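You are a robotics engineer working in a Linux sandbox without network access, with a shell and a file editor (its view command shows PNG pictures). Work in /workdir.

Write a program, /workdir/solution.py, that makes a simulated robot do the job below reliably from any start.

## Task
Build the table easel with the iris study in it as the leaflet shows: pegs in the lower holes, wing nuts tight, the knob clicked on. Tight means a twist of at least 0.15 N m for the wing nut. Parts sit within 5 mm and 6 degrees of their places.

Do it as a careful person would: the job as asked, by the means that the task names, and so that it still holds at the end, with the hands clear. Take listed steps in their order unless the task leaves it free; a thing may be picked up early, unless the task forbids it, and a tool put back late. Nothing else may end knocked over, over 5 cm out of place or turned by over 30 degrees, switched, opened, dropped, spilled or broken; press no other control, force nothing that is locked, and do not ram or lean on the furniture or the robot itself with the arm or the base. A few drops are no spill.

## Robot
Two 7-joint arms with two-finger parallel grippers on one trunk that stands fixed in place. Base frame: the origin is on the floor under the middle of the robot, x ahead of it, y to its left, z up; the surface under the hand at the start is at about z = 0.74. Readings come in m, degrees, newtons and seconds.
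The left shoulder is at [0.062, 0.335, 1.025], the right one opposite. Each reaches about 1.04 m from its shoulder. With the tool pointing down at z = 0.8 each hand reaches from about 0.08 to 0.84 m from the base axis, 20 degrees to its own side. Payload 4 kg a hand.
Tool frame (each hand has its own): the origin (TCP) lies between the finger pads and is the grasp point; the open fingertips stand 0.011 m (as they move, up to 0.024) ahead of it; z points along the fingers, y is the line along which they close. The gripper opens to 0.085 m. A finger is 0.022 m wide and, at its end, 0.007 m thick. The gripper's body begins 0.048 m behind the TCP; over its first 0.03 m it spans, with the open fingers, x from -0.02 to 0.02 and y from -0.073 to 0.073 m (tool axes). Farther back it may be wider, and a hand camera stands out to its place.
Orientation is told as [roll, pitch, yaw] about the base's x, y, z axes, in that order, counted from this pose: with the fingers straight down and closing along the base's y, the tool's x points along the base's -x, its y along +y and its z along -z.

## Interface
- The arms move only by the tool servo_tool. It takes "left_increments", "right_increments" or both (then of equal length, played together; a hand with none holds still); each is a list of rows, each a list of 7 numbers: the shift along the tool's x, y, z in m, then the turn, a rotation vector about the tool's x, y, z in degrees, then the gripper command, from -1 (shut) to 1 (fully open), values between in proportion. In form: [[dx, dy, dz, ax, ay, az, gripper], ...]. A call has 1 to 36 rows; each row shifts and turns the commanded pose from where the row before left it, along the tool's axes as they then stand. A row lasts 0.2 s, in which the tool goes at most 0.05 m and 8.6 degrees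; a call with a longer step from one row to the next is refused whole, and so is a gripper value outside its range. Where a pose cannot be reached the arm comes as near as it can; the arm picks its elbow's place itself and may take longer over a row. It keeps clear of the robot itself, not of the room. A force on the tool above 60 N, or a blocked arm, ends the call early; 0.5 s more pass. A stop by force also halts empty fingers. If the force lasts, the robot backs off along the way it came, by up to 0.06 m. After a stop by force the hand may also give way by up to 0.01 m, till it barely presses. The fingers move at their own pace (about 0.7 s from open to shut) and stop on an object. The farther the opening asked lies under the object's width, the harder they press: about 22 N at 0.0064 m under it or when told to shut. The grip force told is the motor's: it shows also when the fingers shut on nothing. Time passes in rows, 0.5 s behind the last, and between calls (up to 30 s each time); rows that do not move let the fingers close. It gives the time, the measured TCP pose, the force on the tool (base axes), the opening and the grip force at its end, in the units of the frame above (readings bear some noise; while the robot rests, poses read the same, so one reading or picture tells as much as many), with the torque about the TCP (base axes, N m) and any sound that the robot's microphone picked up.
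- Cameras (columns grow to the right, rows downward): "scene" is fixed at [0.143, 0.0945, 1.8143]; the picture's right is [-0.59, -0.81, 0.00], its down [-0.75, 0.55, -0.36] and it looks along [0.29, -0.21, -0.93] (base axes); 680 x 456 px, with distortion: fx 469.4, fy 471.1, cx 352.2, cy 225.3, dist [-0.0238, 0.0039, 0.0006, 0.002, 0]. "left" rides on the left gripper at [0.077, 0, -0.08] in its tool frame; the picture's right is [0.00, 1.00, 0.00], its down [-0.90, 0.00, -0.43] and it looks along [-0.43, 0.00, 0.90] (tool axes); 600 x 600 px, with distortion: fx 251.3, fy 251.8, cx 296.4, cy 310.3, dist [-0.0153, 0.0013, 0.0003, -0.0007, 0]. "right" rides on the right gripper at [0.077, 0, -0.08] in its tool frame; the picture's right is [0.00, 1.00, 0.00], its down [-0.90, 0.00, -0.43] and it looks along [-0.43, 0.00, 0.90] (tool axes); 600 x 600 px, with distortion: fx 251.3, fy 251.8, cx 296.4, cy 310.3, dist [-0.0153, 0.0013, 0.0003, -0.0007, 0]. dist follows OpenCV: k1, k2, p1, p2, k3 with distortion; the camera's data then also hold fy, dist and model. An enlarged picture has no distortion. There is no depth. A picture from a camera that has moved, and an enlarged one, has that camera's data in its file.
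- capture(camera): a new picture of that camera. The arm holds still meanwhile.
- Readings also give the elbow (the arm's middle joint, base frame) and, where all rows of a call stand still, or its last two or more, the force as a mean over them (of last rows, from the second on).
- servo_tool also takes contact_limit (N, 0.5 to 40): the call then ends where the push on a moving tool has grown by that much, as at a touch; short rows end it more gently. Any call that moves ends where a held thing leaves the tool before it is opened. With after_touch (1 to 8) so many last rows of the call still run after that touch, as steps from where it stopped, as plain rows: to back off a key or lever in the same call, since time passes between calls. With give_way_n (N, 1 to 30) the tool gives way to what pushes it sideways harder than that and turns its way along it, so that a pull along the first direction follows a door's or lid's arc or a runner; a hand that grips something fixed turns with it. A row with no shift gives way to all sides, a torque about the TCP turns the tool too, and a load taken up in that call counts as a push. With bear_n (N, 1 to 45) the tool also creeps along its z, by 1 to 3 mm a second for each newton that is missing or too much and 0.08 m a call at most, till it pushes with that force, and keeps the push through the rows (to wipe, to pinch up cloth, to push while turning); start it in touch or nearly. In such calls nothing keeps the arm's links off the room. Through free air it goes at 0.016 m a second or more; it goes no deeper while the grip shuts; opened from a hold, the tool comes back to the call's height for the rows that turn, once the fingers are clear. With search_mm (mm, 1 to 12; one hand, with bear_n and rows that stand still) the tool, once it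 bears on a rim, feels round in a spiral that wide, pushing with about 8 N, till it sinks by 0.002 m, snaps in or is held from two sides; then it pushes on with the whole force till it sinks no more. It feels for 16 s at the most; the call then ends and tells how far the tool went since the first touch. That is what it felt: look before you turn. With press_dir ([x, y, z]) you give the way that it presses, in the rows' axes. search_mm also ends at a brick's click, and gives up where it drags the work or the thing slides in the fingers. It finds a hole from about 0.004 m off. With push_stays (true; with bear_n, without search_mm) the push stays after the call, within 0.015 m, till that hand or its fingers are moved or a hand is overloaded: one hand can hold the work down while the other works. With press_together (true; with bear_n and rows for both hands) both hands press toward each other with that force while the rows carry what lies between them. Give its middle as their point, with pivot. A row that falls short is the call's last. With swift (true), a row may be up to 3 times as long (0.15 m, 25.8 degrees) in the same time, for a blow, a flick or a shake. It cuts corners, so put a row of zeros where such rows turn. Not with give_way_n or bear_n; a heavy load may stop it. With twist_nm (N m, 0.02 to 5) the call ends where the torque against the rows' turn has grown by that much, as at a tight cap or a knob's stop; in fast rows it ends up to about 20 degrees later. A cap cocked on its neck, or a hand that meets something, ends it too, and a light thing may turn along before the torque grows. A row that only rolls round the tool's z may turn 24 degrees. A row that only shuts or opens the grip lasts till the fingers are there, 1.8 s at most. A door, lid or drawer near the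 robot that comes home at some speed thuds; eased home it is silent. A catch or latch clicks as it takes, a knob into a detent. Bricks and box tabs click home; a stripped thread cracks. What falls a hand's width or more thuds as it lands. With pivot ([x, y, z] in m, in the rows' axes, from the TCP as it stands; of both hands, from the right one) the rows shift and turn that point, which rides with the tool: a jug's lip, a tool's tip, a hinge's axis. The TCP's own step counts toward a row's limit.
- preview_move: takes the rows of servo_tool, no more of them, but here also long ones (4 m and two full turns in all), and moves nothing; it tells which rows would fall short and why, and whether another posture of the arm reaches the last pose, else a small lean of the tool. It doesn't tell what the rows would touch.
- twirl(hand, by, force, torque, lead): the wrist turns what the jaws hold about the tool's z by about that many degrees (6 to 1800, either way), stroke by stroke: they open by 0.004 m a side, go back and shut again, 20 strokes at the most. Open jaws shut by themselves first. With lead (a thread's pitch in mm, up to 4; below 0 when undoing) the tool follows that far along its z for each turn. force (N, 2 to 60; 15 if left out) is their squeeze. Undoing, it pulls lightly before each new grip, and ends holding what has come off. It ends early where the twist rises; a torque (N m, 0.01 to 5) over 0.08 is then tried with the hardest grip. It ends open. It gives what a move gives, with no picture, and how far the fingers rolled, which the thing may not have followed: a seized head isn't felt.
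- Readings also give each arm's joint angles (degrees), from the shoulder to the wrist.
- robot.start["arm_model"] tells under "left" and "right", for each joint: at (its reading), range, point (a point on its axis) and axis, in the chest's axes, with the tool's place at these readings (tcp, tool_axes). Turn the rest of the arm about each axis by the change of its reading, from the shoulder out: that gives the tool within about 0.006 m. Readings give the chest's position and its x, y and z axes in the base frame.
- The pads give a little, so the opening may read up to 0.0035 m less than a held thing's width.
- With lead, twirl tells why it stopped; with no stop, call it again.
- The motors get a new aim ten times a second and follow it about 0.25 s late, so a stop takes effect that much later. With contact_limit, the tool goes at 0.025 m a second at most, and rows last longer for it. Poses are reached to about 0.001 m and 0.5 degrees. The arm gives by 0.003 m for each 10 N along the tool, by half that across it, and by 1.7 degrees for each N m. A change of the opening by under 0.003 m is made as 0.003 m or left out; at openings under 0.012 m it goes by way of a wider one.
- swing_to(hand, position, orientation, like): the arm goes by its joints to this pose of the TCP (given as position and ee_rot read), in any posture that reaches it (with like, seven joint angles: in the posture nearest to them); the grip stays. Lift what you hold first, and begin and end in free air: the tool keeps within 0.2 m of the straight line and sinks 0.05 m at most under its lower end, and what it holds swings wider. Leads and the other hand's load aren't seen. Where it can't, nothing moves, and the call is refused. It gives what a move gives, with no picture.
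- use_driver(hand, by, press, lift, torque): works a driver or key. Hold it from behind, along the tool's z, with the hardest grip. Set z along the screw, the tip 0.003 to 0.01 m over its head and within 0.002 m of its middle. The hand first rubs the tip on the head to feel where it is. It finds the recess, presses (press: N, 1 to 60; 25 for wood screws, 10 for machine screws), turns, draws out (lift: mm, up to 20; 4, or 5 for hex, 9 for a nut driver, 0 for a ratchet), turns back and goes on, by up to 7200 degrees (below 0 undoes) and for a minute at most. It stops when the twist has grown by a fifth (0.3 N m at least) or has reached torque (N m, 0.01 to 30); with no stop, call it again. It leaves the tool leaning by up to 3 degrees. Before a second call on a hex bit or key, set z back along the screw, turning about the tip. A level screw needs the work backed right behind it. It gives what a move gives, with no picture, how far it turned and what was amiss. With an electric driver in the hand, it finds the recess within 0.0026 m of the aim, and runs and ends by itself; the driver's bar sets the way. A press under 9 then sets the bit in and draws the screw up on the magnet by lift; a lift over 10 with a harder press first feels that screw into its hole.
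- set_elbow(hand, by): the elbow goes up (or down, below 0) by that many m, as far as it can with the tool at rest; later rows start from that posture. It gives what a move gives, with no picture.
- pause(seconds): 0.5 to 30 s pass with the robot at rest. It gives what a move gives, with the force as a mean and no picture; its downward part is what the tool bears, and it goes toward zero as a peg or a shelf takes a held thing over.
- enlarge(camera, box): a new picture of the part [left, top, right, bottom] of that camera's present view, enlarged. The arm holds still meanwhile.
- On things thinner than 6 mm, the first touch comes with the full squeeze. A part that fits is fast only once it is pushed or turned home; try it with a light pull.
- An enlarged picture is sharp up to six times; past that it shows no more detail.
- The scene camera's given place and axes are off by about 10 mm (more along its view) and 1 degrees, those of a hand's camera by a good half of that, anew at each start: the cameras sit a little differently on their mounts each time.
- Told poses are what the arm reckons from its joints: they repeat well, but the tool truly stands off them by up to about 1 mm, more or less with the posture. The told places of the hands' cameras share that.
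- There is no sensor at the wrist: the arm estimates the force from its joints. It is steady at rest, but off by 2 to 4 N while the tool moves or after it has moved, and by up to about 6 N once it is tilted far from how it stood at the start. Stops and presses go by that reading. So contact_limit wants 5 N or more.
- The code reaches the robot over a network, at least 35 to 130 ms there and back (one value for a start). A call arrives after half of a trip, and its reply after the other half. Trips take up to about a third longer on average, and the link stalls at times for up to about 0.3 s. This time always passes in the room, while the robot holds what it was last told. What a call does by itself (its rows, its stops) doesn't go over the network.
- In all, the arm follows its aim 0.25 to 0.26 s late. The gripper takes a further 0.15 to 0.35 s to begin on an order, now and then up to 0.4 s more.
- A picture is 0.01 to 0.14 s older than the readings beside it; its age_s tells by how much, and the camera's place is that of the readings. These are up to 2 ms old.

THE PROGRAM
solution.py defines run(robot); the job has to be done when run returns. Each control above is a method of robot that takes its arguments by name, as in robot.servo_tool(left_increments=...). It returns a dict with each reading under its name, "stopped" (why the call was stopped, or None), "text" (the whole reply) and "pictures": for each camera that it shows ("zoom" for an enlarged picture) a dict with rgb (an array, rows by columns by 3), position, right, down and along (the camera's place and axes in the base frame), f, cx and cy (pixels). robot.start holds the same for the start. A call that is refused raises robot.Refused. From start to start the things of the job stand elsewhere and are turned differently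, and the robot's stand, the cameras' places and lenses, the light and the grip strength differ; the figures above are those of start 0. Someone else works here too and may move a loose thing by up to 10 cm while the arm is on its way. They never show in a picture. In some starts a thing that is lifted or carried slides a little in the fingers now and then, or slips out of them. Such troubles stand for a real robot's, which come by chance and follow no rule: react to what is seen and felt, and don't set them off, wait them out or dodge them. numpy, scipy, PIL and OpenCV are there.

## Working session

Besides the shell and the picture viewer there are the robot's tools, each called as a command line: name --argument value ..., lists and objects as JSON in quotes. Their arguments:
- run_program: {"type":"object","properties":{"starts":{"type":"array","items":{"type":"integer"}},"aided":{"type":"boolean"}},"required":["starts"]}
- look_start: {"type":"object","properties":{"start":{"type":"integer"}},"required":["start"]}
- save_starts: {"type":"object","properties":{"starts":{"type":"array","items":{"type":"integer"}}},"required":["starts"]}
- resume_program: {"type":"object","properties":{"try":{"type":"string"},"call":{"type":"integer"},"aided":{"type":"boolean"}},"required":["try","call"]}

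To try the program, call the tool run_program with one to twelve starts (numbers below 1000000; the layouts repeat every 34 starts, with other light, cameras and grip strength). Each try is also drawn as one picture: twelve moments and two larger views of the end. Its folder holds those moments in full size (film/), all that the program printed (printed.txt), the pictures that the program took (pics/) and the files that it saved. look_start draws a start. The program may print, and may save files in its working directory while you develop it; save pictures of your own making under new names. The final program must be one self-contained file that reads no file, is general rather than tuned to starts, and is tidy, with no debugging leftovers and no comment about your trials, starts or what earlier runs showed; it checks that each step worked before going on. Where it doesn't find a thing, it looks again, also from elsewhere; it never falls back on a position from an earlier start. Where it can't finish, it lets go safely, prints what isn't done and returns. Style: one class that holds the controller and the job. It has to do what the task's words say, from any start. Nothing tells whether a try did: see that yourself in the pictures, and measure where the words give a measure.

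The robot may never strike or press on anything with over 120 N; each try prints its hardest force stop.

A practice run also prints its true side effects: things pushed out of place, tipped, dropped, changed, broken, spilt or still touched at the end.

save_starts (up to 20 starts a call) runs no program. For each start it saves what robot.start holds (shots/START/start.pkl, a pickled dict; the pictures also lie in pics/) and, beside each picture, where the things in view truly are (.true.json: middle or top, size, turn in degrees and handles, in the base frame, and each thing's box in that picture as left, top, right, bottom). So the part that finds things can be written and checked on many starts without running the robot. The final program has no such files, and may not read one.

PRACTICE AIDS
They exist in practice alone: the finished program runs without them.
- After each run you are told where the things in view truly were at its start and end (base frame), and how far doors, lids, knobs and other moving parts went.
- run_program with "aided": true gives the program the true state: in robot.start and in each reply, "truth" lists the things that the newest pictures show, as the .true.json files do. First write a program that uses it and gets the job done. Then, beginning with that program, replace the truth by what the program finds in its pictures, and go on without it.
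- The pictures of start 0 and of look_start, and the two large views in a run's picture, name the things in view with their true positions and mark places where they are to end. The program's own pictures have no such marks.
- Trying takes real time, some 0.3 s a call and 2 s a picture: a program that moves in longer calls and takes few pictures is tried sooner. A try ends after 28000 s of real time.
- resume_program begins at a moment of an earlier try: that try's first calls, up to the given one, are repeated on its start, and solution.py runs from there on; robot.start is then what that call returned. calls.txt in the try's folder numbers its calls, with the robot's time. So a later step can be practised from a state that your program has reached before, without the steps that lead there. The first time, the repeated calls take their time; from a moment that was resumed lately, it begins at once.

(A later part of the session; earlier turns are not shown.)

```bash
cd /workdir && ls && wc -l src/* && cat build.sh
```

```text
build.sh
dev
old
pics
runs
shots
solution.py
src
start0
   193 src/a_geom.py
   203 src/b_arm.py
   184 src/c_vision.py
   177 src/d_parts.py
   180 src/e_find.py
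    75 src/m_class.py
   175 src/n_move.py
   325 src/o_plan.py
    88 src/p_look.py
   101 src/q_calib.py
   230 src/r_survey.py
   372 src/s_handle.py
    98 src/t_job.py
  2401 total
#!/bin/bash
# usage: build.sh [dev files...]
cd /workdir; cat src/[a-z]_*.py "$@" > solution.py; python3 -c "import ast;ast.parse(open('/workdir/solution.py').read())"; wc -l solution.py
```

```bash
cd /workdir && cat src/o_plan.py
```

```text
    # ------------------------------------------------------------ choosing grasps

    def obstacles(self, without=None):
        return np.concatenate([*self.fixtures.values()] + [hull_at(part.sort, part.pose) for part in self.parts
                                                           if part is not without and part.pose is not None])

    def standing(self, number):
        """The obstacles that cannot be cleared away when the step of this number is due."""
        boxes = [*self.fixtures.values()] + [hull_at(KINDS[step.name], self.site @ step.seat) for step in LEAFLET[:number]]
        study = self.parts[STUDY]
        return np.concatenate(boxes + ([hull_at(study.sort, study.pose)] if number < STUDY and study.pose is not None else []))

    def options(self, hand, sort, poses, index, fixed, leads=()):
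        """Which of the grasps the hand can have on a part at the pose beside each, and at what cost.

        Without leads, the part goes straight up from the table and so does the empty hand. With them,
        it passes these offsets, and the empty hand may also draw back along the fingers.
        """
        grasps, arm = grasps_of(sort), hand.arm
        tools = poses @ grasps.tool[index]
        on_table, leads = not len(leads), np.array(leads if len(leads) else [LIFT * UP])
        wrists = tools[:, :3, 3] - tools[:, :3, 2] * arm.lengths[2] - arm.shoulder
        far = np.maximum(np.linalg.norm(wrists, axis=1), np.linalg.norm(wrists + leads[-1], axis=1))
        which = np.nonzero((tools[:, 2, 2] < 0.3) & (far < 0.729))[0]
        boxes = placed(grasps.boxes[index[which]], tools[which])
        fine = (lowest(boxes[:, :4]) > self.height + FLOOR_ROOM) & (lowest(boxes[:, 4:]) > self.height + 0.004)
        which, boxes = which[fine], boxes[fine]

        def gaps(boxes, offsets, against, far):
            moving = boxes.copy()
            moving[:, :, 3] += np.reshape(offsets, (-1, 1, 3))
            return clearance(moving, against, far)

        gap = np.full(len(which), 0.006)
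        corners_of_way = np.vstack([np.zeros(3), leads])
        for a, b in zip(corners_of_way, leads):
            for offset in np.linspace(a, b, int(np.linalg.norm(b - a) / 0.022) + 2):
                gap = np.minimum(gap, gaps(boxes, offset, fixed, 0.006))
                which, boxes, gap = which[gap > 0.0008], boxes[gap > 0.0008], gap[gap > 0.0008]
        own = placed(grasps.boxes[index[which]], grasps.tool[index[which]])
        exits = np.full((len(which), 3), np.nan)
        for way in ([UP * np.ones((len(which), 1))] if on_table else [UP * np.ones((len(which), 1)), -tools[which, :3, 2]]):
            free = np.ones(len(which), bool)
            for length in np.array([0.2, 0.5, 1.0]) * LIFT:
                in_part = np.einsum('nji,nj->ni', poses[which, :3, :3], way * length)
                free &= gaps(own, in_part, placed(sort.form.hull, np.eye(4))[0], 0.001) > -0.0003
                if not on_table:
                    free &= gaps(boxes, way * length, fixed, 0.002) > 0.0008
            exits[free] = way[free] * LIFT
        fine = np.isfinite(exits[:, 0])
        which, gap, exits = which[fine], gap[fine], exits[fine]
        joints = postures(arm, tools[which])
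        cost, ends = strain(arm, joints), []
        for offset in [leads[-1]] + [exits] * (not on_table):
            there = tools[which]
            there[:, :3, 3] += offset
            ends.append(postures(arm, there))
            cost = np.where(np.abs(ends[-1] - joints).max(2) < 70, np.maximum(cost, strain(arm, ends[-1])), np.inf)
        best = np.argsort(cost, 1)[:, :8]
        cost = np.take_along_axis(cost, best, 1)
        cost += ((1 - gap / 0.006) ** 2 * 1.5 + 0.5 * (1 + tools[which, 2, 2]))[:, None]
        fine = np.isfinite(cost[:, 0])
        return Record(hand=hand, which=which[fine], index=index[which][fine], pose=poses[which][fine], exit=exits[fine],
                      cost=cost[fine], joints=np.take_along_axis(ends[0], best[..., None], 1)[fine])

    def all_options(self, hand, sort, poses, index, fixed, leads=()):
        """The options for each of the grasps at each of the poses."""
        poses = np.reshape(poses, (-1, 4, 4))
        return self.options(hand, sort, np.repeat(poses, len(index), 0), np.tile(index, len(poses)), fixed, leads)

    def picks(self, part, fixed):
        """For each hand, the options for taking a part from where it lies; those like a grasp that failed cost more."""
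        grasps = grasps_of(part.sort)
        found = [self.all_options(hand, part.sort, part.pose, np.arange(len(grasps.cost)), fixed) for hand in self.hands]
        for picks, (hand, tool) in itertools.product(found, part.shunned):
            unlike = (grasps.tool[picks.index] - tool)[:, :3] / (0.5, 0.5, 0.5, 0.025)
            picks.cost += (3 if hand is picks.hand else 1) * np.exp(-(unlike ** 2).sum((1, 2)))[:, None]
        return found

    def cheapest(self, part, picks, places, fixed, extra=None):
        """The best move that takes a part by one of the picks and sets it down by one of the places."""
        hand, grasps = picks.hand, grasps_of(part.sort)
        row = np.full(len(grasps.cost), -1)
        row[picks.index] = np.arange(len(picks.index))
        k = np.nonzero(row[places.index] >= 0)[0]
        base = grasps.cost[places.index[k]] + (0 if extra is None else extra[k])
        order = np.argsort(base + places.cost[k, 0] + picks.cost[row[places.index[k]], 0])[:400]
        k, base = k[order], base[order]
        i = row[places.index[k]]
        a, b = np.nan_to_num(picks.joints[i][:, :, None]), np.nan_to_num(places.joints[k][:, None])
        cost = base[:, None, None] + picks.cost[i][:, :, None] + places.cost[k][:, None]
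        cost = cost + np.abs(a - b).max(3) / 150 + 2 * (a[..., 5] * b[..., 5] < 0)
        cost += np.abs(a - self.joints(hand)).max(3) / 400
        for flat in np.argsort(cost, None)[:60]:
            n, p, q = np.unravel_index(flat, cost.shape)
            links = link_boxes(hand.arm, [a[n, p, 0], b[n, 0, q]])[:, 1:]
            if np.isfinite(cost[n, p, q]) and clearance(links, fixed).min() > 0.03 and lowest(links).min() > self.height + 0.03:
                grasp = picks.index[i[n]]
                return Record(part=part, hand=hand, tool=grasps.tool[grasp], width=grasps.width[grasp], pick=a[n, p, 0],
                              place=b[n, 0, q], goal=places.pose[k[n]], exit=places.exit[k[n]], cost=cost[n, p, q],
                              step=None, lean=np.eye(4))
        return None

    @staticmethod
    def varied(sort, index, costs, *rests):
        """Some of the cheapest grasps, all unlike, that suit the part lying in each of these ways."""
        grasps = grasps_of(sort)
        index = index[np.argsort(grasps.cost[index] + costs)]
        for rest in rests:
            tools = rest @ grasps.tool[index]
            index = index[(lowest(placed(grasps.boxes[index], tools)) > FLOOR_ROOM) & (tools[:, 2, 2] < -0.1)]
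        keys = np.round(np.hstack([grasps.tool[index, :3, 2] * 9, grasps.tool[index, :3, 1] * 9,
                                   grasps.tool[index, :3, 3] / 0.05]))
        return index[np.sort(np.unique(keys, axis=0, return_index=True)[1])][:24]

    def seatings(self, hand, step, fixed, index=None):
        """The options for setting a step's part in its seat in the easel."""
        sort, grasps = KINDS[step.name], grasps_of(KINDS[step.name])
        index = np.arange(len(grasps.cost)) if index is None else index
        if step.name == 'nut':
            index = index[grasps.tool[index, 2, 0] > -0.8]
        if step.name == 'knob':
            index = index[grasps.tool[index, 2, 2] < -0.85][:400]
        for point in step.sights:
            tools = grasps.tool[index]
            seen = apply(inverse(CAMERA), np.einsum('nji,nj->ni', tools[:, :3, :3], point - tools[:, :3, 3]))
            index = index[(seen[:, 1] < 0.58 * seen[:, 2]) & (seen[:, 1] > -seen[:, 2])]
        turns = np.array([turn('z', a) for a in range(0, 360, 15)]) if step.name == 'nut' else sort.alike
        return self.all_options(hand, sort, self.site @ step.seat @ turns, index, fixed, step.leads @ self.site[:3, :3].T)

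    def spots(self, part, rest, fixed):
        """For one free spot on the table after another, the poses that the part may be laid in there."""
        xy = np.stack(np.meshgrid(np.arange(0.24, 0.9, 0.02), np.arange(-0.6, 0.5, 0.02)), -1).reshape(-1, 2)
        points = np.column_stack([xy, np.full(len(xy), self.height + 0.004)])
        fixed = np.concatenate([fixed, self.reserved])
        dots = placed(np.zeros((1, 3, 2)), np.array([shift(*p) for p in points]))
        room = np.minimum(clearance(dots, fixed, 0.07), self.within(points) + 0.01)
        cost = np.linalg.norm(xy - HANDY, axis=1) / 0.1 - room / 0.025 + np.where(room > 0.025, 0, np.inf)
        while np.isfinite(cost.min()):
            spot = xy[cost.argmin()]
            cost[np.linalg.norm(xy - spot, axis=1) < 0.03] = np.inf
            poses = np.array([shift(*spot, self.height) @ turn('z', yaw) @ rest for yaw in range(0, 360, 20)])
            gap = clearance(placed(part.sort.form.hull, poses), fixed, 0.03)
            edge = np.array([self.within(apply(pose, corners(part.sort.form.bounds))).min() for pose in poses])
            fine = (gap > 0.016) & (edge > 0.015)
            if fine.any():
                yield poses[fine], (0.03 - gap[fine]) / 0.02

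    def within(self, points):
        """How far points lie inside the table's edges."""
        local = apply(inverse(self.table.pose), points)
        return np.min([local[..., 0], self.table.depth - local[..., 0], -local[..., 1]], 0)

    def direct_move(self, part, step, picks, fixed):
        """The best move that takes a part straight to its seat."""
        moves = [self.cheapest(part, pick, self.seatings(pick.hand, step, fixed, pick.index), fixed) for pick in picks]
        move = min(filter(None, moves), key=lambda move: move.cost, default=None)
        if move:
            move.step, move.turn = step, rigid(inverse(self.site @ step.seat) @ move.goal)
        return move

    def next_move(self, part, step):
        """The move that seats a part or, if there is no good one, lays it down so that there will be one."""
        fixed = self.obstacles(part)
        picks = self.picks(part, fixed)
        direct = self.direct_move(part, step, picks, fixed)
        if step.name == 'study' or direct and direct.cost < 6 + 3 * part.layings:
            return direct
        staged = self.staging(part, step, picks, fixed, fixed)
        return direct if direct and (not staged or staged.cost + 1 > direct.cost) else staged

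    def clearing(self, part):
        """The move that lays a part aside for later."""
        fixed, number = self.obstacles(part), self.last_use(part)
        later = np.concatenate([fixed, self.standing(number)])
        return None if number == STUDY else self.staging(part, LEAFLET[number], self.picks(part, fixed), fixed, later)

    @staticmethod
    def last_use(part):
        return max(number for number, step in enumerate(LEAFLET) if step.name == part.name)

    def staging(self, part, step, picks, fixed, later):
        """The best move to a spot on the table from which the part gets on to its seat, among the later obstacles."""
        sort, grasps = part.sort, grasps_of(part.sort)
        every = np.arange(len(grasps.cost))
        seatings = [self.seatings(hand, step, later, every) for hand in self.hands]
        layings = sorted(sort.layings, key=lambda laying: -round(3 * laying[0][2, :3] @ step.seat[2, :3]))
        for rank, (rest, lean) in enumerate(layings):
            firsts = [(pick, self.varied(sort, pick.index, pick.cost[:, 0], rest @ lean)) for pick in picks]
            seconds = []
            for seating in seatings:
                costs = np.full(len(every), np.inf)
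                np.minimum.at(costs, seating.index, grasps.cost[seating.index] + seating.cost[:, 0])
                seconds.append((seating.hand, self.varied(sort, seating.index, seating.cost[:, 0], rest), costs))
            if rank and not any(len(index) for _, index, _ in seconds):
                seconds = [(hand, self.varied(sort, every, 0, rest, layings[0][0]), grasps.cost + 3) for hand in self.hands]
            firsts, seconds = ([entry for entry in entries if len(entry[1])] for entries in (firsts, seconds))
            best, found = None, 0
            for poses, crowding in itertools.islice(self.spots(part, rest, later), 30) if firsts and seconds else ():
                then = np.full(len(poses), np.inf)
                for hand, index, costs in seconds:
                    again = self.all_options(hand, sort, poses, index, later)
                    np.minimum.at(then, again.which // len(index), costs[again.index] + again.cost[:, 0])
                fine = np.isfinite(then)
                for pick, index in firsts if fine.any() else ():
                    places = self.all_options(pick.hand, sort, poses[fine] @ lean, index, fixed)
                    move = self.cheapest(part, pick, places, fixed, (then + crowding)[fine][places.which // len(index)])
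                    if move:
                        found += 1
                        best = move if best is None or move.cost < best.cost else best
                if best and best.cost < 4 + 0.5 * found:
                    break
            if best:
                best.lean = lean
                return best
        return None

    def is_hemmed_in(self, part):
        """Whether a loose part lies where the easel is to stand, or so near that it could not be taken later."""
        gap = clearance(hull_at(part.sort, part.pose)[None], placed(EASEL_ROOM, self.site)[0], 0.12)[0]
        if gap < 0.006 or gap >= 0.12:
            return gap < 0.006
        grasps, later = grasps_of(part.sort), self.standing(self.last_use(part))
        good = np.nonzero(grasps.cost < 1.5)[0]
        return not any((self.all_options(hand, part.sort, part.pose, good, later).cost[:, 0] < 3).any() for hand in self.hands)

    def plan(self):
        """The next move: one that makes room where room is needed, else one that brings the step's part on."""
        step = LEAFLET[self.done]
        hemmed = sorted(filter(self.is_hemmed_in, self.loose()), key=lambda part: part.name != step.name)
        own = [part for part in hemmed[:1] if part.name == step.name]
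        move = next(filter(None, (self.clearing(part) for part in hemmed[len(own):] if part.layings < 3)), None)
        if move:
            return move
        twins = [part for part in self.loose() if part.name == step.name]
        moves = [move for move in (self.next_move(part, step) for part in twins) if move]
        if moves:
            return min(moves, key=lambda move: move.cost + 2 * (move.step is None) - 9 * any(move.part is p for p in own))
        crowded = [hull_at(part.sort, part.pose) for part in twins] + [hull_at(KINDS[step.name], self.site @ step.seat)]
        self.reserved = np.concatenate([self.reserved, grown(np.concatenate(crowded), 0.04)])
        near = [(clearance(hull_at(part.sort, part.pose)[None], np.concatenate(crowded), 0.15)[0], i, part)
                for i, part in enumerate(self.loose()) if part.name != step.name and part.layings < 2]
        move = next(filter(None, (self.clearing(part) for gap, _, part in sorted(near) if gap < 0.15)), None)
        if move is None:
            raise Trouble(f'there is no way to bring the {step.name} to its seat')
        return move

    # ------------------------------------------------------------ choosing the site

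    def from_above(self, point, headings, fixed, opening, wrist=(-180, 180)):
        """The best hand, pose and posture for having the fingertips straight down on a point; None if there is none."""
        poses = np.array([shift(*point) @ turn('z', yaw) @ frame(FINGERS_DOWN) @ shift(0, 0, -fingertip(0.01))
                          for yaw in headings])
        blocked = clearance(placed(hand_boxes(opening)[2:], poses), fixed) < 0.002
        best = Record(cost=np.inf)
        for hand in self.hands:
            joints = postures(hand.arm, shift(0, 0, 0.025) @ poses)
            cost = strain(hand.arm, joints) + np.abs(np.nan_to_num(joints) - self.joints(hand)).max(2) / 200
            cost[blocked[:, None] | (joints[..., 6] < wrist[0]) | (joints[..., 6] > wrist[1])] = np.inf
            i, k = np.unravel_index(cost.argmin(), cost.shape)
            if cost[i, k] < best.cost:
                best = Record(cost=cost[i, k], hand=hand, pose=poses[i], joints=joints[i, k])
        return best if np.isfinite(best.cost) else None

    def rehearse(self, budget):
        """What building at the site would cost, as far as the budget goes, and the boxes that the hands would need."""
        total, zones = 0.0, [placed(EASEL_ROOM, self.site)[0]]
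        for number in (15, 10, 11, STUDY, 8, 5, 6, 12, 7, 14, 9, 3, 4, 1, 2):
            step, fixed = LEAFLET[number], self.standing(number)
            grasps, part = grasps_of(KINDS[step.name]), self.parts[number]
            if number == STUDY and part.pose is not None:
                move = self.direct_move(part, step, self.picks(part, fixed), fixed)
                total += 0.3 * move.cost if move else 30
                continue
            good = np.nonzero(grasps.cost < 1.6)[0]
            seatings = [self.seatings(hand, step, fixed, good[::1 + len(good) // 1300 * 2]) for hand in self.hands]
            costs = np.concatenate([grasps.cost[each.index] + each.cost[:, 0] for each in seatings])
            total += 0.3 * np.sort(costs)[:6].mean() if len(costs) else 30
            if len(costs):
                index, pose = (np.concatenate([getattr(each, field) for each in seatings])[costs.argmin()]
                               for field in ('index', 'pose'))
                zones.append(placed(grasps.boxes[index], pose @ grasps.tool[index])[0])
            if not part.fast:
                point = apply(self.site, (step.seat[0, 3], 0, KNOB_TOP if step.name == 'knob' else PADDLE_HEIGHT))
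                stand = self.from_above(point, range(0, 360, 45), fixed, CLEAR_OF_WINGS)
                total += 0.5 * stand.cost if stand else 30
            if total > budget:
                break
        zones = np.concatenate(zones)
        return total, zones[lowest(zones[:, None]) < self.height + 0.06]

    def sites(self):
        """Yields the places where the easel might stand, each with the cost of getting the sole there and making room."""
        sole = self.parts[0]
        others = [hull_at(part.sort, part.pose) for part in self.loose() if part is not sole]

        def in_the_way(poses):
            return sum(clearance(placed(EASEL_ROOM, poses), boxes, 0.01) < 0.006 for boxes in others)

        for pose in sole.pose @ sole.sort.alike if sole.pose[2, 2] > 0.9 else ():
            yield pose, 0.8 * in_the_way(pose)[0]
        poses = np.array([shift(x, y, self.height) @ turn('z', yaw) for x in np.arange(0.36, 0.64, 0.025)
                          for y in np.arange(-0.45, 0.25, 0.025) for yaw in range(-180, 1, 15)])
        poses = poses[[self.within(apply(pose, corners(block(214, (-88, 78), 0)))).min() > 0.03 for pose in poses]]
        room = clearance(placed(EASEL_ROOM, poses), self.standing(0), 0.12)
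        effort = 2.5 + 0.8 * in_the_way(poses)
        promise = effort + np.linalg.norm(poses[:, :2, 3] - HANDY, axis=1) / 0.12 - room / 0.05 - poses[:, 0, 1]
        promise[room < 0.03] = np.inf
        for _ in range(8):
            if np.isfinite(promise.min()):
                best = promise.argmin()
                yield poses[best], effort[best]
                promise[np.abs((poses - poses[best]) / (0.6, 0.6, 0.6, 0.06)).max((1, 2)) < 1] = np.inf

    def choose_site(self):
        """Settles where the easel will stand: where the sole lies, unless another place is worth the work."""
        best = Record(cost=np.inf)
        for self.site, effort in self.sites():
            cost, zones = self.rehearse(best.cost - effort)
            if cost + effort < best.cost:
                best = Record(cost=cost + effort, site=self.site, zones=zones)
        self.site, self.reserved, sole = best.site, best.zones, self.parts[0]
        if min(np.abs(self.site - pose).max() for pose in sole.pose @ sole.sort.alike) < 1e-6:
            sole.pose, self.done = self.site, 1
```

```bash
cd /workdir && cat src/a_geom.py src/b_arm.py
```

```text
"""Builds the table easel with the iris study in it, step by step as the leaflet shows.

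Every part is known by its shape. The shapes are fitted to the pictures to tell where the
parts lie, how they sit in the fingers and where they have to go. Poses are 4 x 4 matrices,
lengths are in metres (in the drawings of the parts in millimetres), angles in degrees.
"""
import itertools
import re
from types import SimpleNamespace as Record

import cv2
import numpy as np
from scipy import ndimage
from scipy.spatial.transform import Rotation

MM = 0.001
UP = np.array([0.0, 0.0, 1.0])


# ---------------------------------------------------------------- poses

def unit(v):
    v = np.asarray(v, float)
    return v / np.maximum(np.linalg.norm(v, axis=-1, keepdims=True), 1e-12)


def frame(rotation=None, position=(0, 0, 0)):
    pose = np.eye(4)
    if rotation is not None:
        pose[:3, :3] = rotation
    pose[:3, 3] = position
    return pose


def shift(x=0.0, y=0.0, z=0.0):
    return frame(None, (x, y, z))


def turn(axis, angle):
    axis = np.eye(3)['xyz'.index(axis)] if isinstance(axis, str) else unit(axis)
    return frame(cv2.Rodrigues(axis * np.radians(angle))[0])


def nudge(six):
    """The pose of a small shift and a rotation vector (radians)."""
    return frame(cv2.Rodrigues(np.asarray(six[3:], float))[0], six[:3])


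def inverse(pose):
    return frame(pose[:3, :3].T, -pose[:3, :3].T @ pose[:3, 3])


def rigid(pose):
    """The pose, rid of rounding errors."""
    return frame(Rotation.from_matrix(pose[:3, :3]).as_matrix(), pose[:3, 3])


def apply(pose, points):
    return np.asarray(points, float) @ pose[:3, :3].T + pose[:3, 3]


def rotation_vector(rotation):
    return Rotation.from_matrix(rotation).as_rotvec()


def apart(a, b):
    """Distance and angle between two poses."""
    return (float(np.linalg.norm(a[:3, 3] - b[:3, 3])),
            float(np.degrees(np.linalg.norm(rotation_vector(a[:3, :3].T @ b[:3, :3])))))


def between(a, b, share):
    spin = rotation_vector(a[:3, :3].T @ b[:3, :3]) * share
    return frame(a[:3, :3] @ cv2.Rodrigues(spin)[0], a[:3, 3] + share * (b[:3, 3] - a[:3, 3]))


def moved(pose, offset):
    return frame(pose[:3, :3], pose[:3, 3] + offset)


def about(point, motion):
    """The motion, carried out about a point."""
    return shift(*point) @ motion @ shift(*(-np.asarray(point)))


def heading(v):
    return float(np.degrees(np.arctan2(v[1], v[0])))


FINGERS_DOWN = np.diag([-1.0, 1.0, -1.0])


def pose_from_reading(position, angles):
    return frame(Rotation.from_euler('xyz', angles, degrees=True).as_matrix() @ FINGERS_DOWN, position)


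def angles_of(pose):
    m = pose[:3, :3] @ FINGERS_DOWN
    pitch = np.arctan2(-m[2, 0], np.hypot(m[0, 0], m[1, 0]))
    if np.hypot(m[0, 0], m[1, 0]) < 1e-6:
        return np.degrees([0.0, pitch, np.arctan2(-m[0, 1], m[1, 1])]).tolist()
    return np.degrees([np.arctan2(m[2, 1], m[2, 2]), pitch, np.arctan2(m[1, 0], m[0, 0])]).tolist()


# ---------------------------------------------------------------- shapes

def block(x, y, z):
    """A box by its extents in mm; a single number is a width about the middle."""
    return np.array([(-e / 2, e / 2) if np.isscalar(e) else e for e in (x, y, z)], float) * MM


def carve(blocks, cuts):
    """The solid boxes and the edges (start, end, two face normals, convex) of blocks less cuts."""
    grid = [np.unique(np.round([b[a] for b in (*blocks, *cuts)], 9)) for a in range(3)]
    middles = np.stack(np.meshgrid(*[(g[1:] + g[:-1]) / 2 for g in grid], indexing='ij'), -1)
    filled = np.zeros(middles.shape[:3], bool)
    for group, value in ((blocks, True), (cuts, False)):
        for b in group:
            filled[((middles > b[:, 0]) & (middles < b[:, 1])).all(-1)] = value
    edges = []
    for a in range(3):
        b, c = (a + 1) % 3, (a + 2) % 3
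        cells = np.pad(filled.transpose(a, b, c), ((0, 0), (1, 1), (1, 1)))
        for j, k in itertools.product(range(len(grid[b])), range(len(grid[c]))):
            at = 0
            for quad, run in itertools.groupby(tuple(q.ravel()) for q in cells[:, j:j + 2, k:k + 2]):
                length = len(list(run))
                if sum(quad) % 2:
                    convex = sum(quad) == 1
                    odd = np.array(divmod(quad.index(convex), 2)) * 2 - 1
                    ends = np.zeros((2, 3))
                    ends[:, a], ends[:, b], ends[:, c] = grid[a][[at, at + length]], grid[b][j], grid[c][k]
                    sign = -1 if convex else 1
                    edges.append((*ends, sign * odd[0] * np.eye(3)[b], sign * odd[1] * np.eye(3)[c], convex))
                at += length
    solids, left = [], filled.copy()
    while left.any():
        low = np.argwhere(left)[0]
        high = low + 1
        for a, grow in itertools.product((2, 1, 0), (1, -1)):
            while True:
                trial = np.array([low, high])
                trial[int(grow > 0), a] += grow
                if trial.min() < 0 or trial[1, a] > filled.shape[a] or not filled[tuple(map(slice, *trial))].all():
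                    break
                low, high = trial
        left[tuple(map(slice, low, high))] = False
        solids.append([(grid[a][low[a]], grid[a][high[a]]) for a in range(3)])
    return [np.array(s) for s in solids], edges


def ring(centre, axis, radius, cap, hole=False, convex=True, sides=32):
    """The edges of a circle (mm) about an axis; cap tells which way its flat face looks."""
    e = np.roll(np.eye(3), -axis, 0)
    angles = np.arange(2 * sides + 1) * np.pi / sides
    out = np.cos(angles)[:, None] * e[1] + np.sin(angles)[:, None] * e[2]
    points = (np.array(centre) + out * radius / np.cos(np.pi / sides)) * MM
    return [(points[i], points[i + 2], cap * e[0], out[i + 1] * (-1 if hole else 1), convex)
            for i in range(0, 2 * sides, 2)]


def plate(outline, thickness):
    """The edges of a counter-clockwise outline in the x-z plane (mm) that is so thick along y."""
    edges = []
    for (x0, z0), (x1, z1) in zip(outline, outline[1:]):
        out = unit([z1 - z0, 0, x0 - x1])
        for side in (-1, 1):
            y = side * thickness / 2
            edges.append((np.array([x0, y, z0]) * MM, np.array([x1, y, z1]) * MM, np.array([0, side, 0]), out, True))
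    return edges


def shape(blocks=(), cuts=(), rods=(), lines=(), extra=(), fillet=0.0, contours=()):
    """A shape of carved blocks, upright rods (x, y, from z, to z, radius), more edges and more boxes.

    contours are edges so round that they only show as a part of the outline.
    """
    solids, edges = carve(blocks, cuts) if blocks else ([], [])
    radii = [fillet * MM * e[4] for e in edges] + [0.0] * (len(lines) + len(contours))
    edges = [*edges, *lines, *contours]
    rods = np.array(rods, float).reshape(-1, 5) * MM
    around = [np.array([(x - r, x + r), (y - r, y + r), (z0, z1)]) for x, y, z0, z1, r in rods]
    inside = [b.mean(1, keepdims=True) + (b - b.mean(1, keepdims=True)) * [[0.72], [0.72], [1]] for b in around]
    hull = np.array([*blocks, *around, *extra])
    start, end, first, second, convex = (np.array([e[i] for e in edges]) for i in range(5))
    bounds = np.stack([hull[:, :, 0].min(0), hull[:, :, 1].max(0)], 1)
    return Record(start=start, end=end, first=first.astype(float), second=second.astype(float), convex=convex,
                  radius=np.array(radii), rods=rods, solids=np.array(solids + inside), hull=hull,
                  sharp=np.arange(len(edges)) < len(edges) - len(contours), bounds=bounds, middle=bounds.mean(1))


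def corners(box):
    return np.array(list(itertools.product(*box)))


# ---------------------------------------------------------------- the arms

def spins(axis, angles):
    """Rotation matrices about y or z, for an array of angles in radians."""
    c, s, zero, one = np.cos(angles), np.sin(angles), np.zeros_like(angles), np.ones_like(angles)
    rows = (c, zero, s, zero, one, zero, -s, zero, c) if axis == 'y' else (c, -s, zero, s, c, zero, zero, zero, one)
    return np.stack(rows, -1).reshape(np.shape(angles) + (3, 3))


def make_arm(model, chest):
    """The arm's measures when it stands straight up, its joints turning about z and y by turns."""
    back, points, axes = np.eye(4), [], []
    for at, point, axis in zip(model['at'], model['point'], model['axis']):
        points.append(apply(back, point))
        axes.append(back[:3, :3] @ axis)
        back = about(points[-1], turn(axes[-1], -at)) @ back
    tool = back @ frame(np.array(model['tool_axes']).T, model['tcp'])
    tool[:3, :3] = np.round(tool[:3, :3])
    return Record(shoulder=chest + (points[0][0], points[0][1], points[1][2]), range=np.array(model['range'], float),
                  signs=np.sign([a[2 - i % 2] for i, a in enumerate(axes)]), tool=tool[:3, :3],
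                  offsets=(points[2][1] - points[0][1], points[4][1] - points[2][1]),
                  lengths=(points[3][2] - points[1][2], points[5][2] - points[3][2], tool[2, 3] - points[5][2]))


def forward(arm, joints):
    """Tool poses, elbows and wrists for an array of joint angles."""
    q = np.radians(np.asarray(joints, float) * arm.signs)
    upper = spins('z', q[..., 0]) @ spins('y', q[..., 1])
    rolled = upper @ spins('z', q[..., 2])
    fore = rolled @ spins('y', q[..., 3])
    hand = fore @ spins('z', q[..., 4]) @ spins('y', q[..., 5]) @ spins('z', q[..., 6])
    elbow = arm.shoulder + upper @ (0, arm.offsets[0], arm.lengths[0])
    wrist = elbow + rolled[..., 1] * arm.offsets[1] + fore[..., 2] * arm.lengths[1]
    pose = np.zeros(q.shape[:-1] + (4, 4))
    pose[..., :3, :3], pose[..., :3, 3], pose[..., 3, 3] = hand @ arm.tool, wrist + hand[..., 2] * arm.lengths[2], 1
    return pose, elbow, wrist


ARM_ROLLS = np.arange(-120.0, 121.0, 20.0)


def postures(arm, poses, rolls=ARM_ROLLS):
    """Joint angles [pose, posture, joint] for each roll of the upper arm and both ways of the wrist; NaN if none."""
    (a, b), (upper, fore, hand) = arm.offsets, arm.lengths
    to = (poses[:, :3, 3] - poses[:, :3, 2] * hand - arm.shoulder)[:, None]
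    q3 = np.radians(rolls * arm.signs[2])[None] + np.zeros((len(poses), 1))
    c3, s3 = np.cos(q3), np.sin(q3)
    with np.errstate(invalid='ignore'):
        rest = (to ** 2).sum(2) - a * a - b * b - upper ** 2 - fore ** 2 - 2 * a * b * c3
        q4 = np.arctan2(a * s3, upper) + arm.signs[3] * np.arccos(rest / (2 * fore * np.hypot(upper, a * s3)))
        x, y = fore * np.sin(q4) * c3 - b * s3, a + fore * np.sin(q4) * s3 + b * c3
        z = upper + fore * np.cos(q4)
        q2 = np.arccos(to[..., 2] / np.hypot(x, z)) - np.arctan2(x, z)
    q1 = np.arctan2(to[..., 1], to[..., 0]) - np.arctan2(y, np.cos(q2) * x + np.sin(q2) * z)
    base = spins('z', q1) @ spins('y', q2) @ spins('z', q3) @ spins('y', q4)
    m = base.swapaxes(-1, -2) @ (poses[:, None, :3, :3] @ arm.tool.T)
    q5, q7 = np.arctan2(m[..., 1, 2], m[..., 0, 2]), np.arctan2(m[..., 2, 1], -m[..., 2, 0])
    q6 = np.arccos(np.clip(m[..., 2, 2], -1, 1))
    q = np.concatenate([np.stack([q1, q2, q3, q4, q5, q6, q7], -1),
                        np.stack([q1, q2, q3, q4, q5 + np.pi, -q6, q7 + np.pi], -1)], 1)
    return (np.degrees(q) * arm.signs + 180) % 360 - 180


def strain(arm, joints):
    """What a posture costs: little with the elbow up and the joints far from their ends, infinite beyond them."""
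    q = np.nan_to_num(joints)
    room = np.minimum(q - arm.range[:, 0], arm.range[:, 1] - q)
    swing, lift = (np.radians(q[..., i] * arm.signs[i]) for i in (0, 1))
    inward = -arm.lengths[0] * np.sin(lift) * np.sin(swing) * np.sign(arm.shoulder[1])
    cost = ((np.maximum(25 - room, 0) / 20) ** 2).sum(-1) + (np.maximum(35 - q[..., 3], 0) / 20) ** 2
    cost += (np.maximum(25 - np.abs(q[..., 5]), 0) / 15) ** 2 + (np.maximum(15 - np.abs(q[..., 1]), 0) / 15) ** 2
    cost += (q[..., 2] / 110) ** 2 + 0.3 * (q[..., 5] < 0) + (np.maximum(inward - 0.22, 0) / 0.1) ** 2
    cost += (np.maximum(0.08 - arm.lengths[0] * np.cos(lift), 0) / 0.1) ** 2
    usable = np.isfinite(joints).all(-1) & (room > 4).all(-1) & (q[..., 3] > 12) & (np.abs(q[..., 0]) < 130)
    return np.where(usable, cost, np.inf)


def track(arm, joints, poses):
    """The joint angles along the poses when the joints move as little as they can; None where they can't follow."""
    path = []
    for pose in poses:
        for _ in range(8):
            tools = forward(arm, joints + np.vstack([np.zeros(7), 0.01 * np.eye(7)]))[0]
            tools = np.concatenate([tools, pose[None]])
            spin = tools[1:, :3, :3] @ tools[0, :3, :3].T
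            change = np.hstack([tools[1:, :3, 3] - tools[0, :3, 3],
                                0.15 * (spin[:, [2, 0, 1], [1, 2, 0]] - spin[:, [1, 2, 0], [2, 0, 1]])])
            if np.linalg.norm(change[7]) < 0.001:
                break
            slope = change[:7].T / 0.01
            joints = joints + slope.T @ np.linalg.solve(slope @ slope.T + 2e-8 * np.eye(6), change[7])
        else:
            return None
        if (joints < arm.range[:, 0] + 2).any() or (joints > arm.range[:, 1] - 2).any():
            return None
        path.append(joints)


def straight(start, end, pace=0.04, spin=7.5):
    """Poses on the straight way from one pose to another, so many metres and degrees apart at the most."""
    distance, angle = apart(start, end)
    count = int(max(np.ceil(distance / pace - 1e-6), np.ceil(angle / spin - 1e-6), 1))
    return [between(start, end, (i + 1) / count) for i in range(count)]


def by_joints(arm, start, end):
    """Joint angles on the straight way between two postures, so close that the tool takes one row for each."""
    tools = forward(arm, np.linspace(start, end, 41))[0]
    cosines = (np.einsum('nij,nij->n', tools[1:, :3, :3], tools[:-1, :3, :3]) - 1) / 2
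    rows = np.maximum(np.linalg.norm(np.diff(tools[:, :3, 3], axis=0), axis=1) / 0.045,
                      np.degrees(np.arccos(np.clip(cosines, -1, 1))) / 8)
    rows = np.cumsum(np.append(0, np.maximum(rows, np.abs(end - start).max() / 40 / 12) + 1e-6))
    shares = np.interp(np.linspace(0, rows[-1], int(rows[-1]) + 2)[1:], rows, np.linspace(0, 1, 41))
    return start + shares[:, None] * (end - start)


# ---------------------------------------------------------------- keeping clear

def fingertip(opening):
    """How far the fingertips stand ahead of the TCP."""
    return 0.0243 - 0.057 + np.sqrt(0.057 ** 2 - (opening / 2 - 0.005) ** 2)


def hand_boxes(opening, wider=0.0):
    """The hand in its tool frame: the pads, the fingers' backs, knuckles and links, the body, camera and wrist.

    The fingers' boxes also hold them when they are opened so much wider.
    """
    inner, outer = opening / 2 / MM, (opening + wider) / 2 / MM
    tip, root = fingertip(opening) / MM, fingertip(opening + wider) / MM - 38
    finger = [(22, (inner, outer + 7), (root, tip)), (17, (inner + 7, outer + 14), (root, tip - 6)),
              (40, (inner + 1, outer + 34), (root - 20, tip - 38)),
              (40, (min(inner + 1, 20), 71 + outer / 7), (-93, -39))]
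    return np.array([block(x, sorted((side * y[0], side * y[1])), z) for x, y, z in finger for side in (-1, 1)]
                    + [block(46, 88, (-104, -45)), block(82, 82, (-255, -98)), block((-59, -30), 40, (-126, -80)),
                       block((60, 105), 40, (-122, -76)), block((35, 70), 18, (-132, -98)),
                       block((30, 83), 96, (-177, -133)), block(110, 110, (-365, -255))])


def placed(boxes, poses):
    """Boxes at each of the poses as [pose, box, 5, 3]: three axes, the middle and the half sizes."""
    poses = np.reshape(poses, (-1, 4, 4))
    out = np.empty((len(poses), boxes.shape[-3], 5, 3))
    out[:, :, :3] = poses[:, None, :3, :3].swapaxes(-1, -2)
    out[:, :, 3] = boxes.mean(-1) @ poses[:, :3, :3].swapaxes(-1, -2) + poses[:, None, :3, 3]
    out[:, :, 4] = (boxes[..., 1] - boxes[..., 0]) / 2
    return out


def hull_at(sort, pose):
    return placed(sort.form.hull, pose)[0]


def grown(boxes, by):
    boxes = boxes.copy()
    boxes[..., 4, :] += by
    return boxes


def as_blockers(boxes, slack):
    """Placed boxes as things that block a view: each with its extents, its pose and how much smaller it counts."""
    return [(np.stack([-box[4], box[4]], 1)[None], frame(box[:3].T, box[3]), slack) for box in boxes]


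def link_boxes(arm, joints):
    """Boxes round the upper arm and the forearm, for each posture."""
    _, elbow, wrist = forward(arm, np.reshape(joints, (-1, 7)))
    ends = [np.broadcast_to(arm.shoulder, elbow.shape), elbow, wrist]
    out = np.empty((len(elbow), 2, 5, 3))
    for i, radius in enumerate((0.06, 0.052)):
        along = unit(ends[i + 1] - ends[i])
        side = unit(np.cross(along, (0.01, 0.02, 1.0)))
        out[:, i, 0], out[:, i, 1], out[:, i, 2] = side, np.cross(along, side), along
        out[:, i, 3], out[:, i, 4] = (ends[i] + ends[i + 1]) / 2 + 0.02 * along, radius
        out[:, i, 4, 2] = np.linalg.norm(ends[i + 1] - ends[i], axis=1) / 2 + 0.03
    return out


def clearance(movers, fixed, far=0.05):
    """For each set of moving boxes, a lower bound of its distance to the fixed boxes; below 0 where they overlap."""
    least = np.full(len(movers), far)
    if not len(fixed) or not len(movers):
        return least
    radius = np.linalg.norm(movers[..., 4, :], axis=-1)
    local = (movers[..., 3, :].reshape(-1, 3) @ fixed[:, :3].reshape(-1, 3).T).reshape(radius.shape + (-1, 3))
    outside = np.maximum(np.abs(local - np.einsum('nij,nj->ni', fixed[:, :3], fixed[:, 3])) - fixed[:, 4], 0)
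    k, m, n = np.nonzero((outside ** 2).sum(-1) < (radius[..., None] + far) ** 2)
    a, b = movers[k, m], fixed[n]
    axes = np.concatenate([a[:, :3], b[:, :3], np.cross(a[:, :3, None], b[:, None, :3]).reshape(-1, 9, 3)], 1)
    length = np.linalg.norm(axes, axis=2)
    gap = np.abs(axes @ (a[:, 3] - b[:, 3])[..., None])
    for box in (a, b):
        gap = gap - np.abs(axes @ box[:, :3].swapaxes(1, 2)) @ box[:, 4, :, None]
    np.minimum.at(least, k, np.where(length > 1e-3, gap[..., 0] / np.maximum(length, 1e-3), -1).max(1, initial=-1))
    return least


def lowest(movers):
    """The height of the lowest corner of each set of boxes."""
    return (movers[..., 3, 2] - (np.abs(movers[..., :3, 2]) * movers[..., 4, :]).sum(-1)).min(-1)
```

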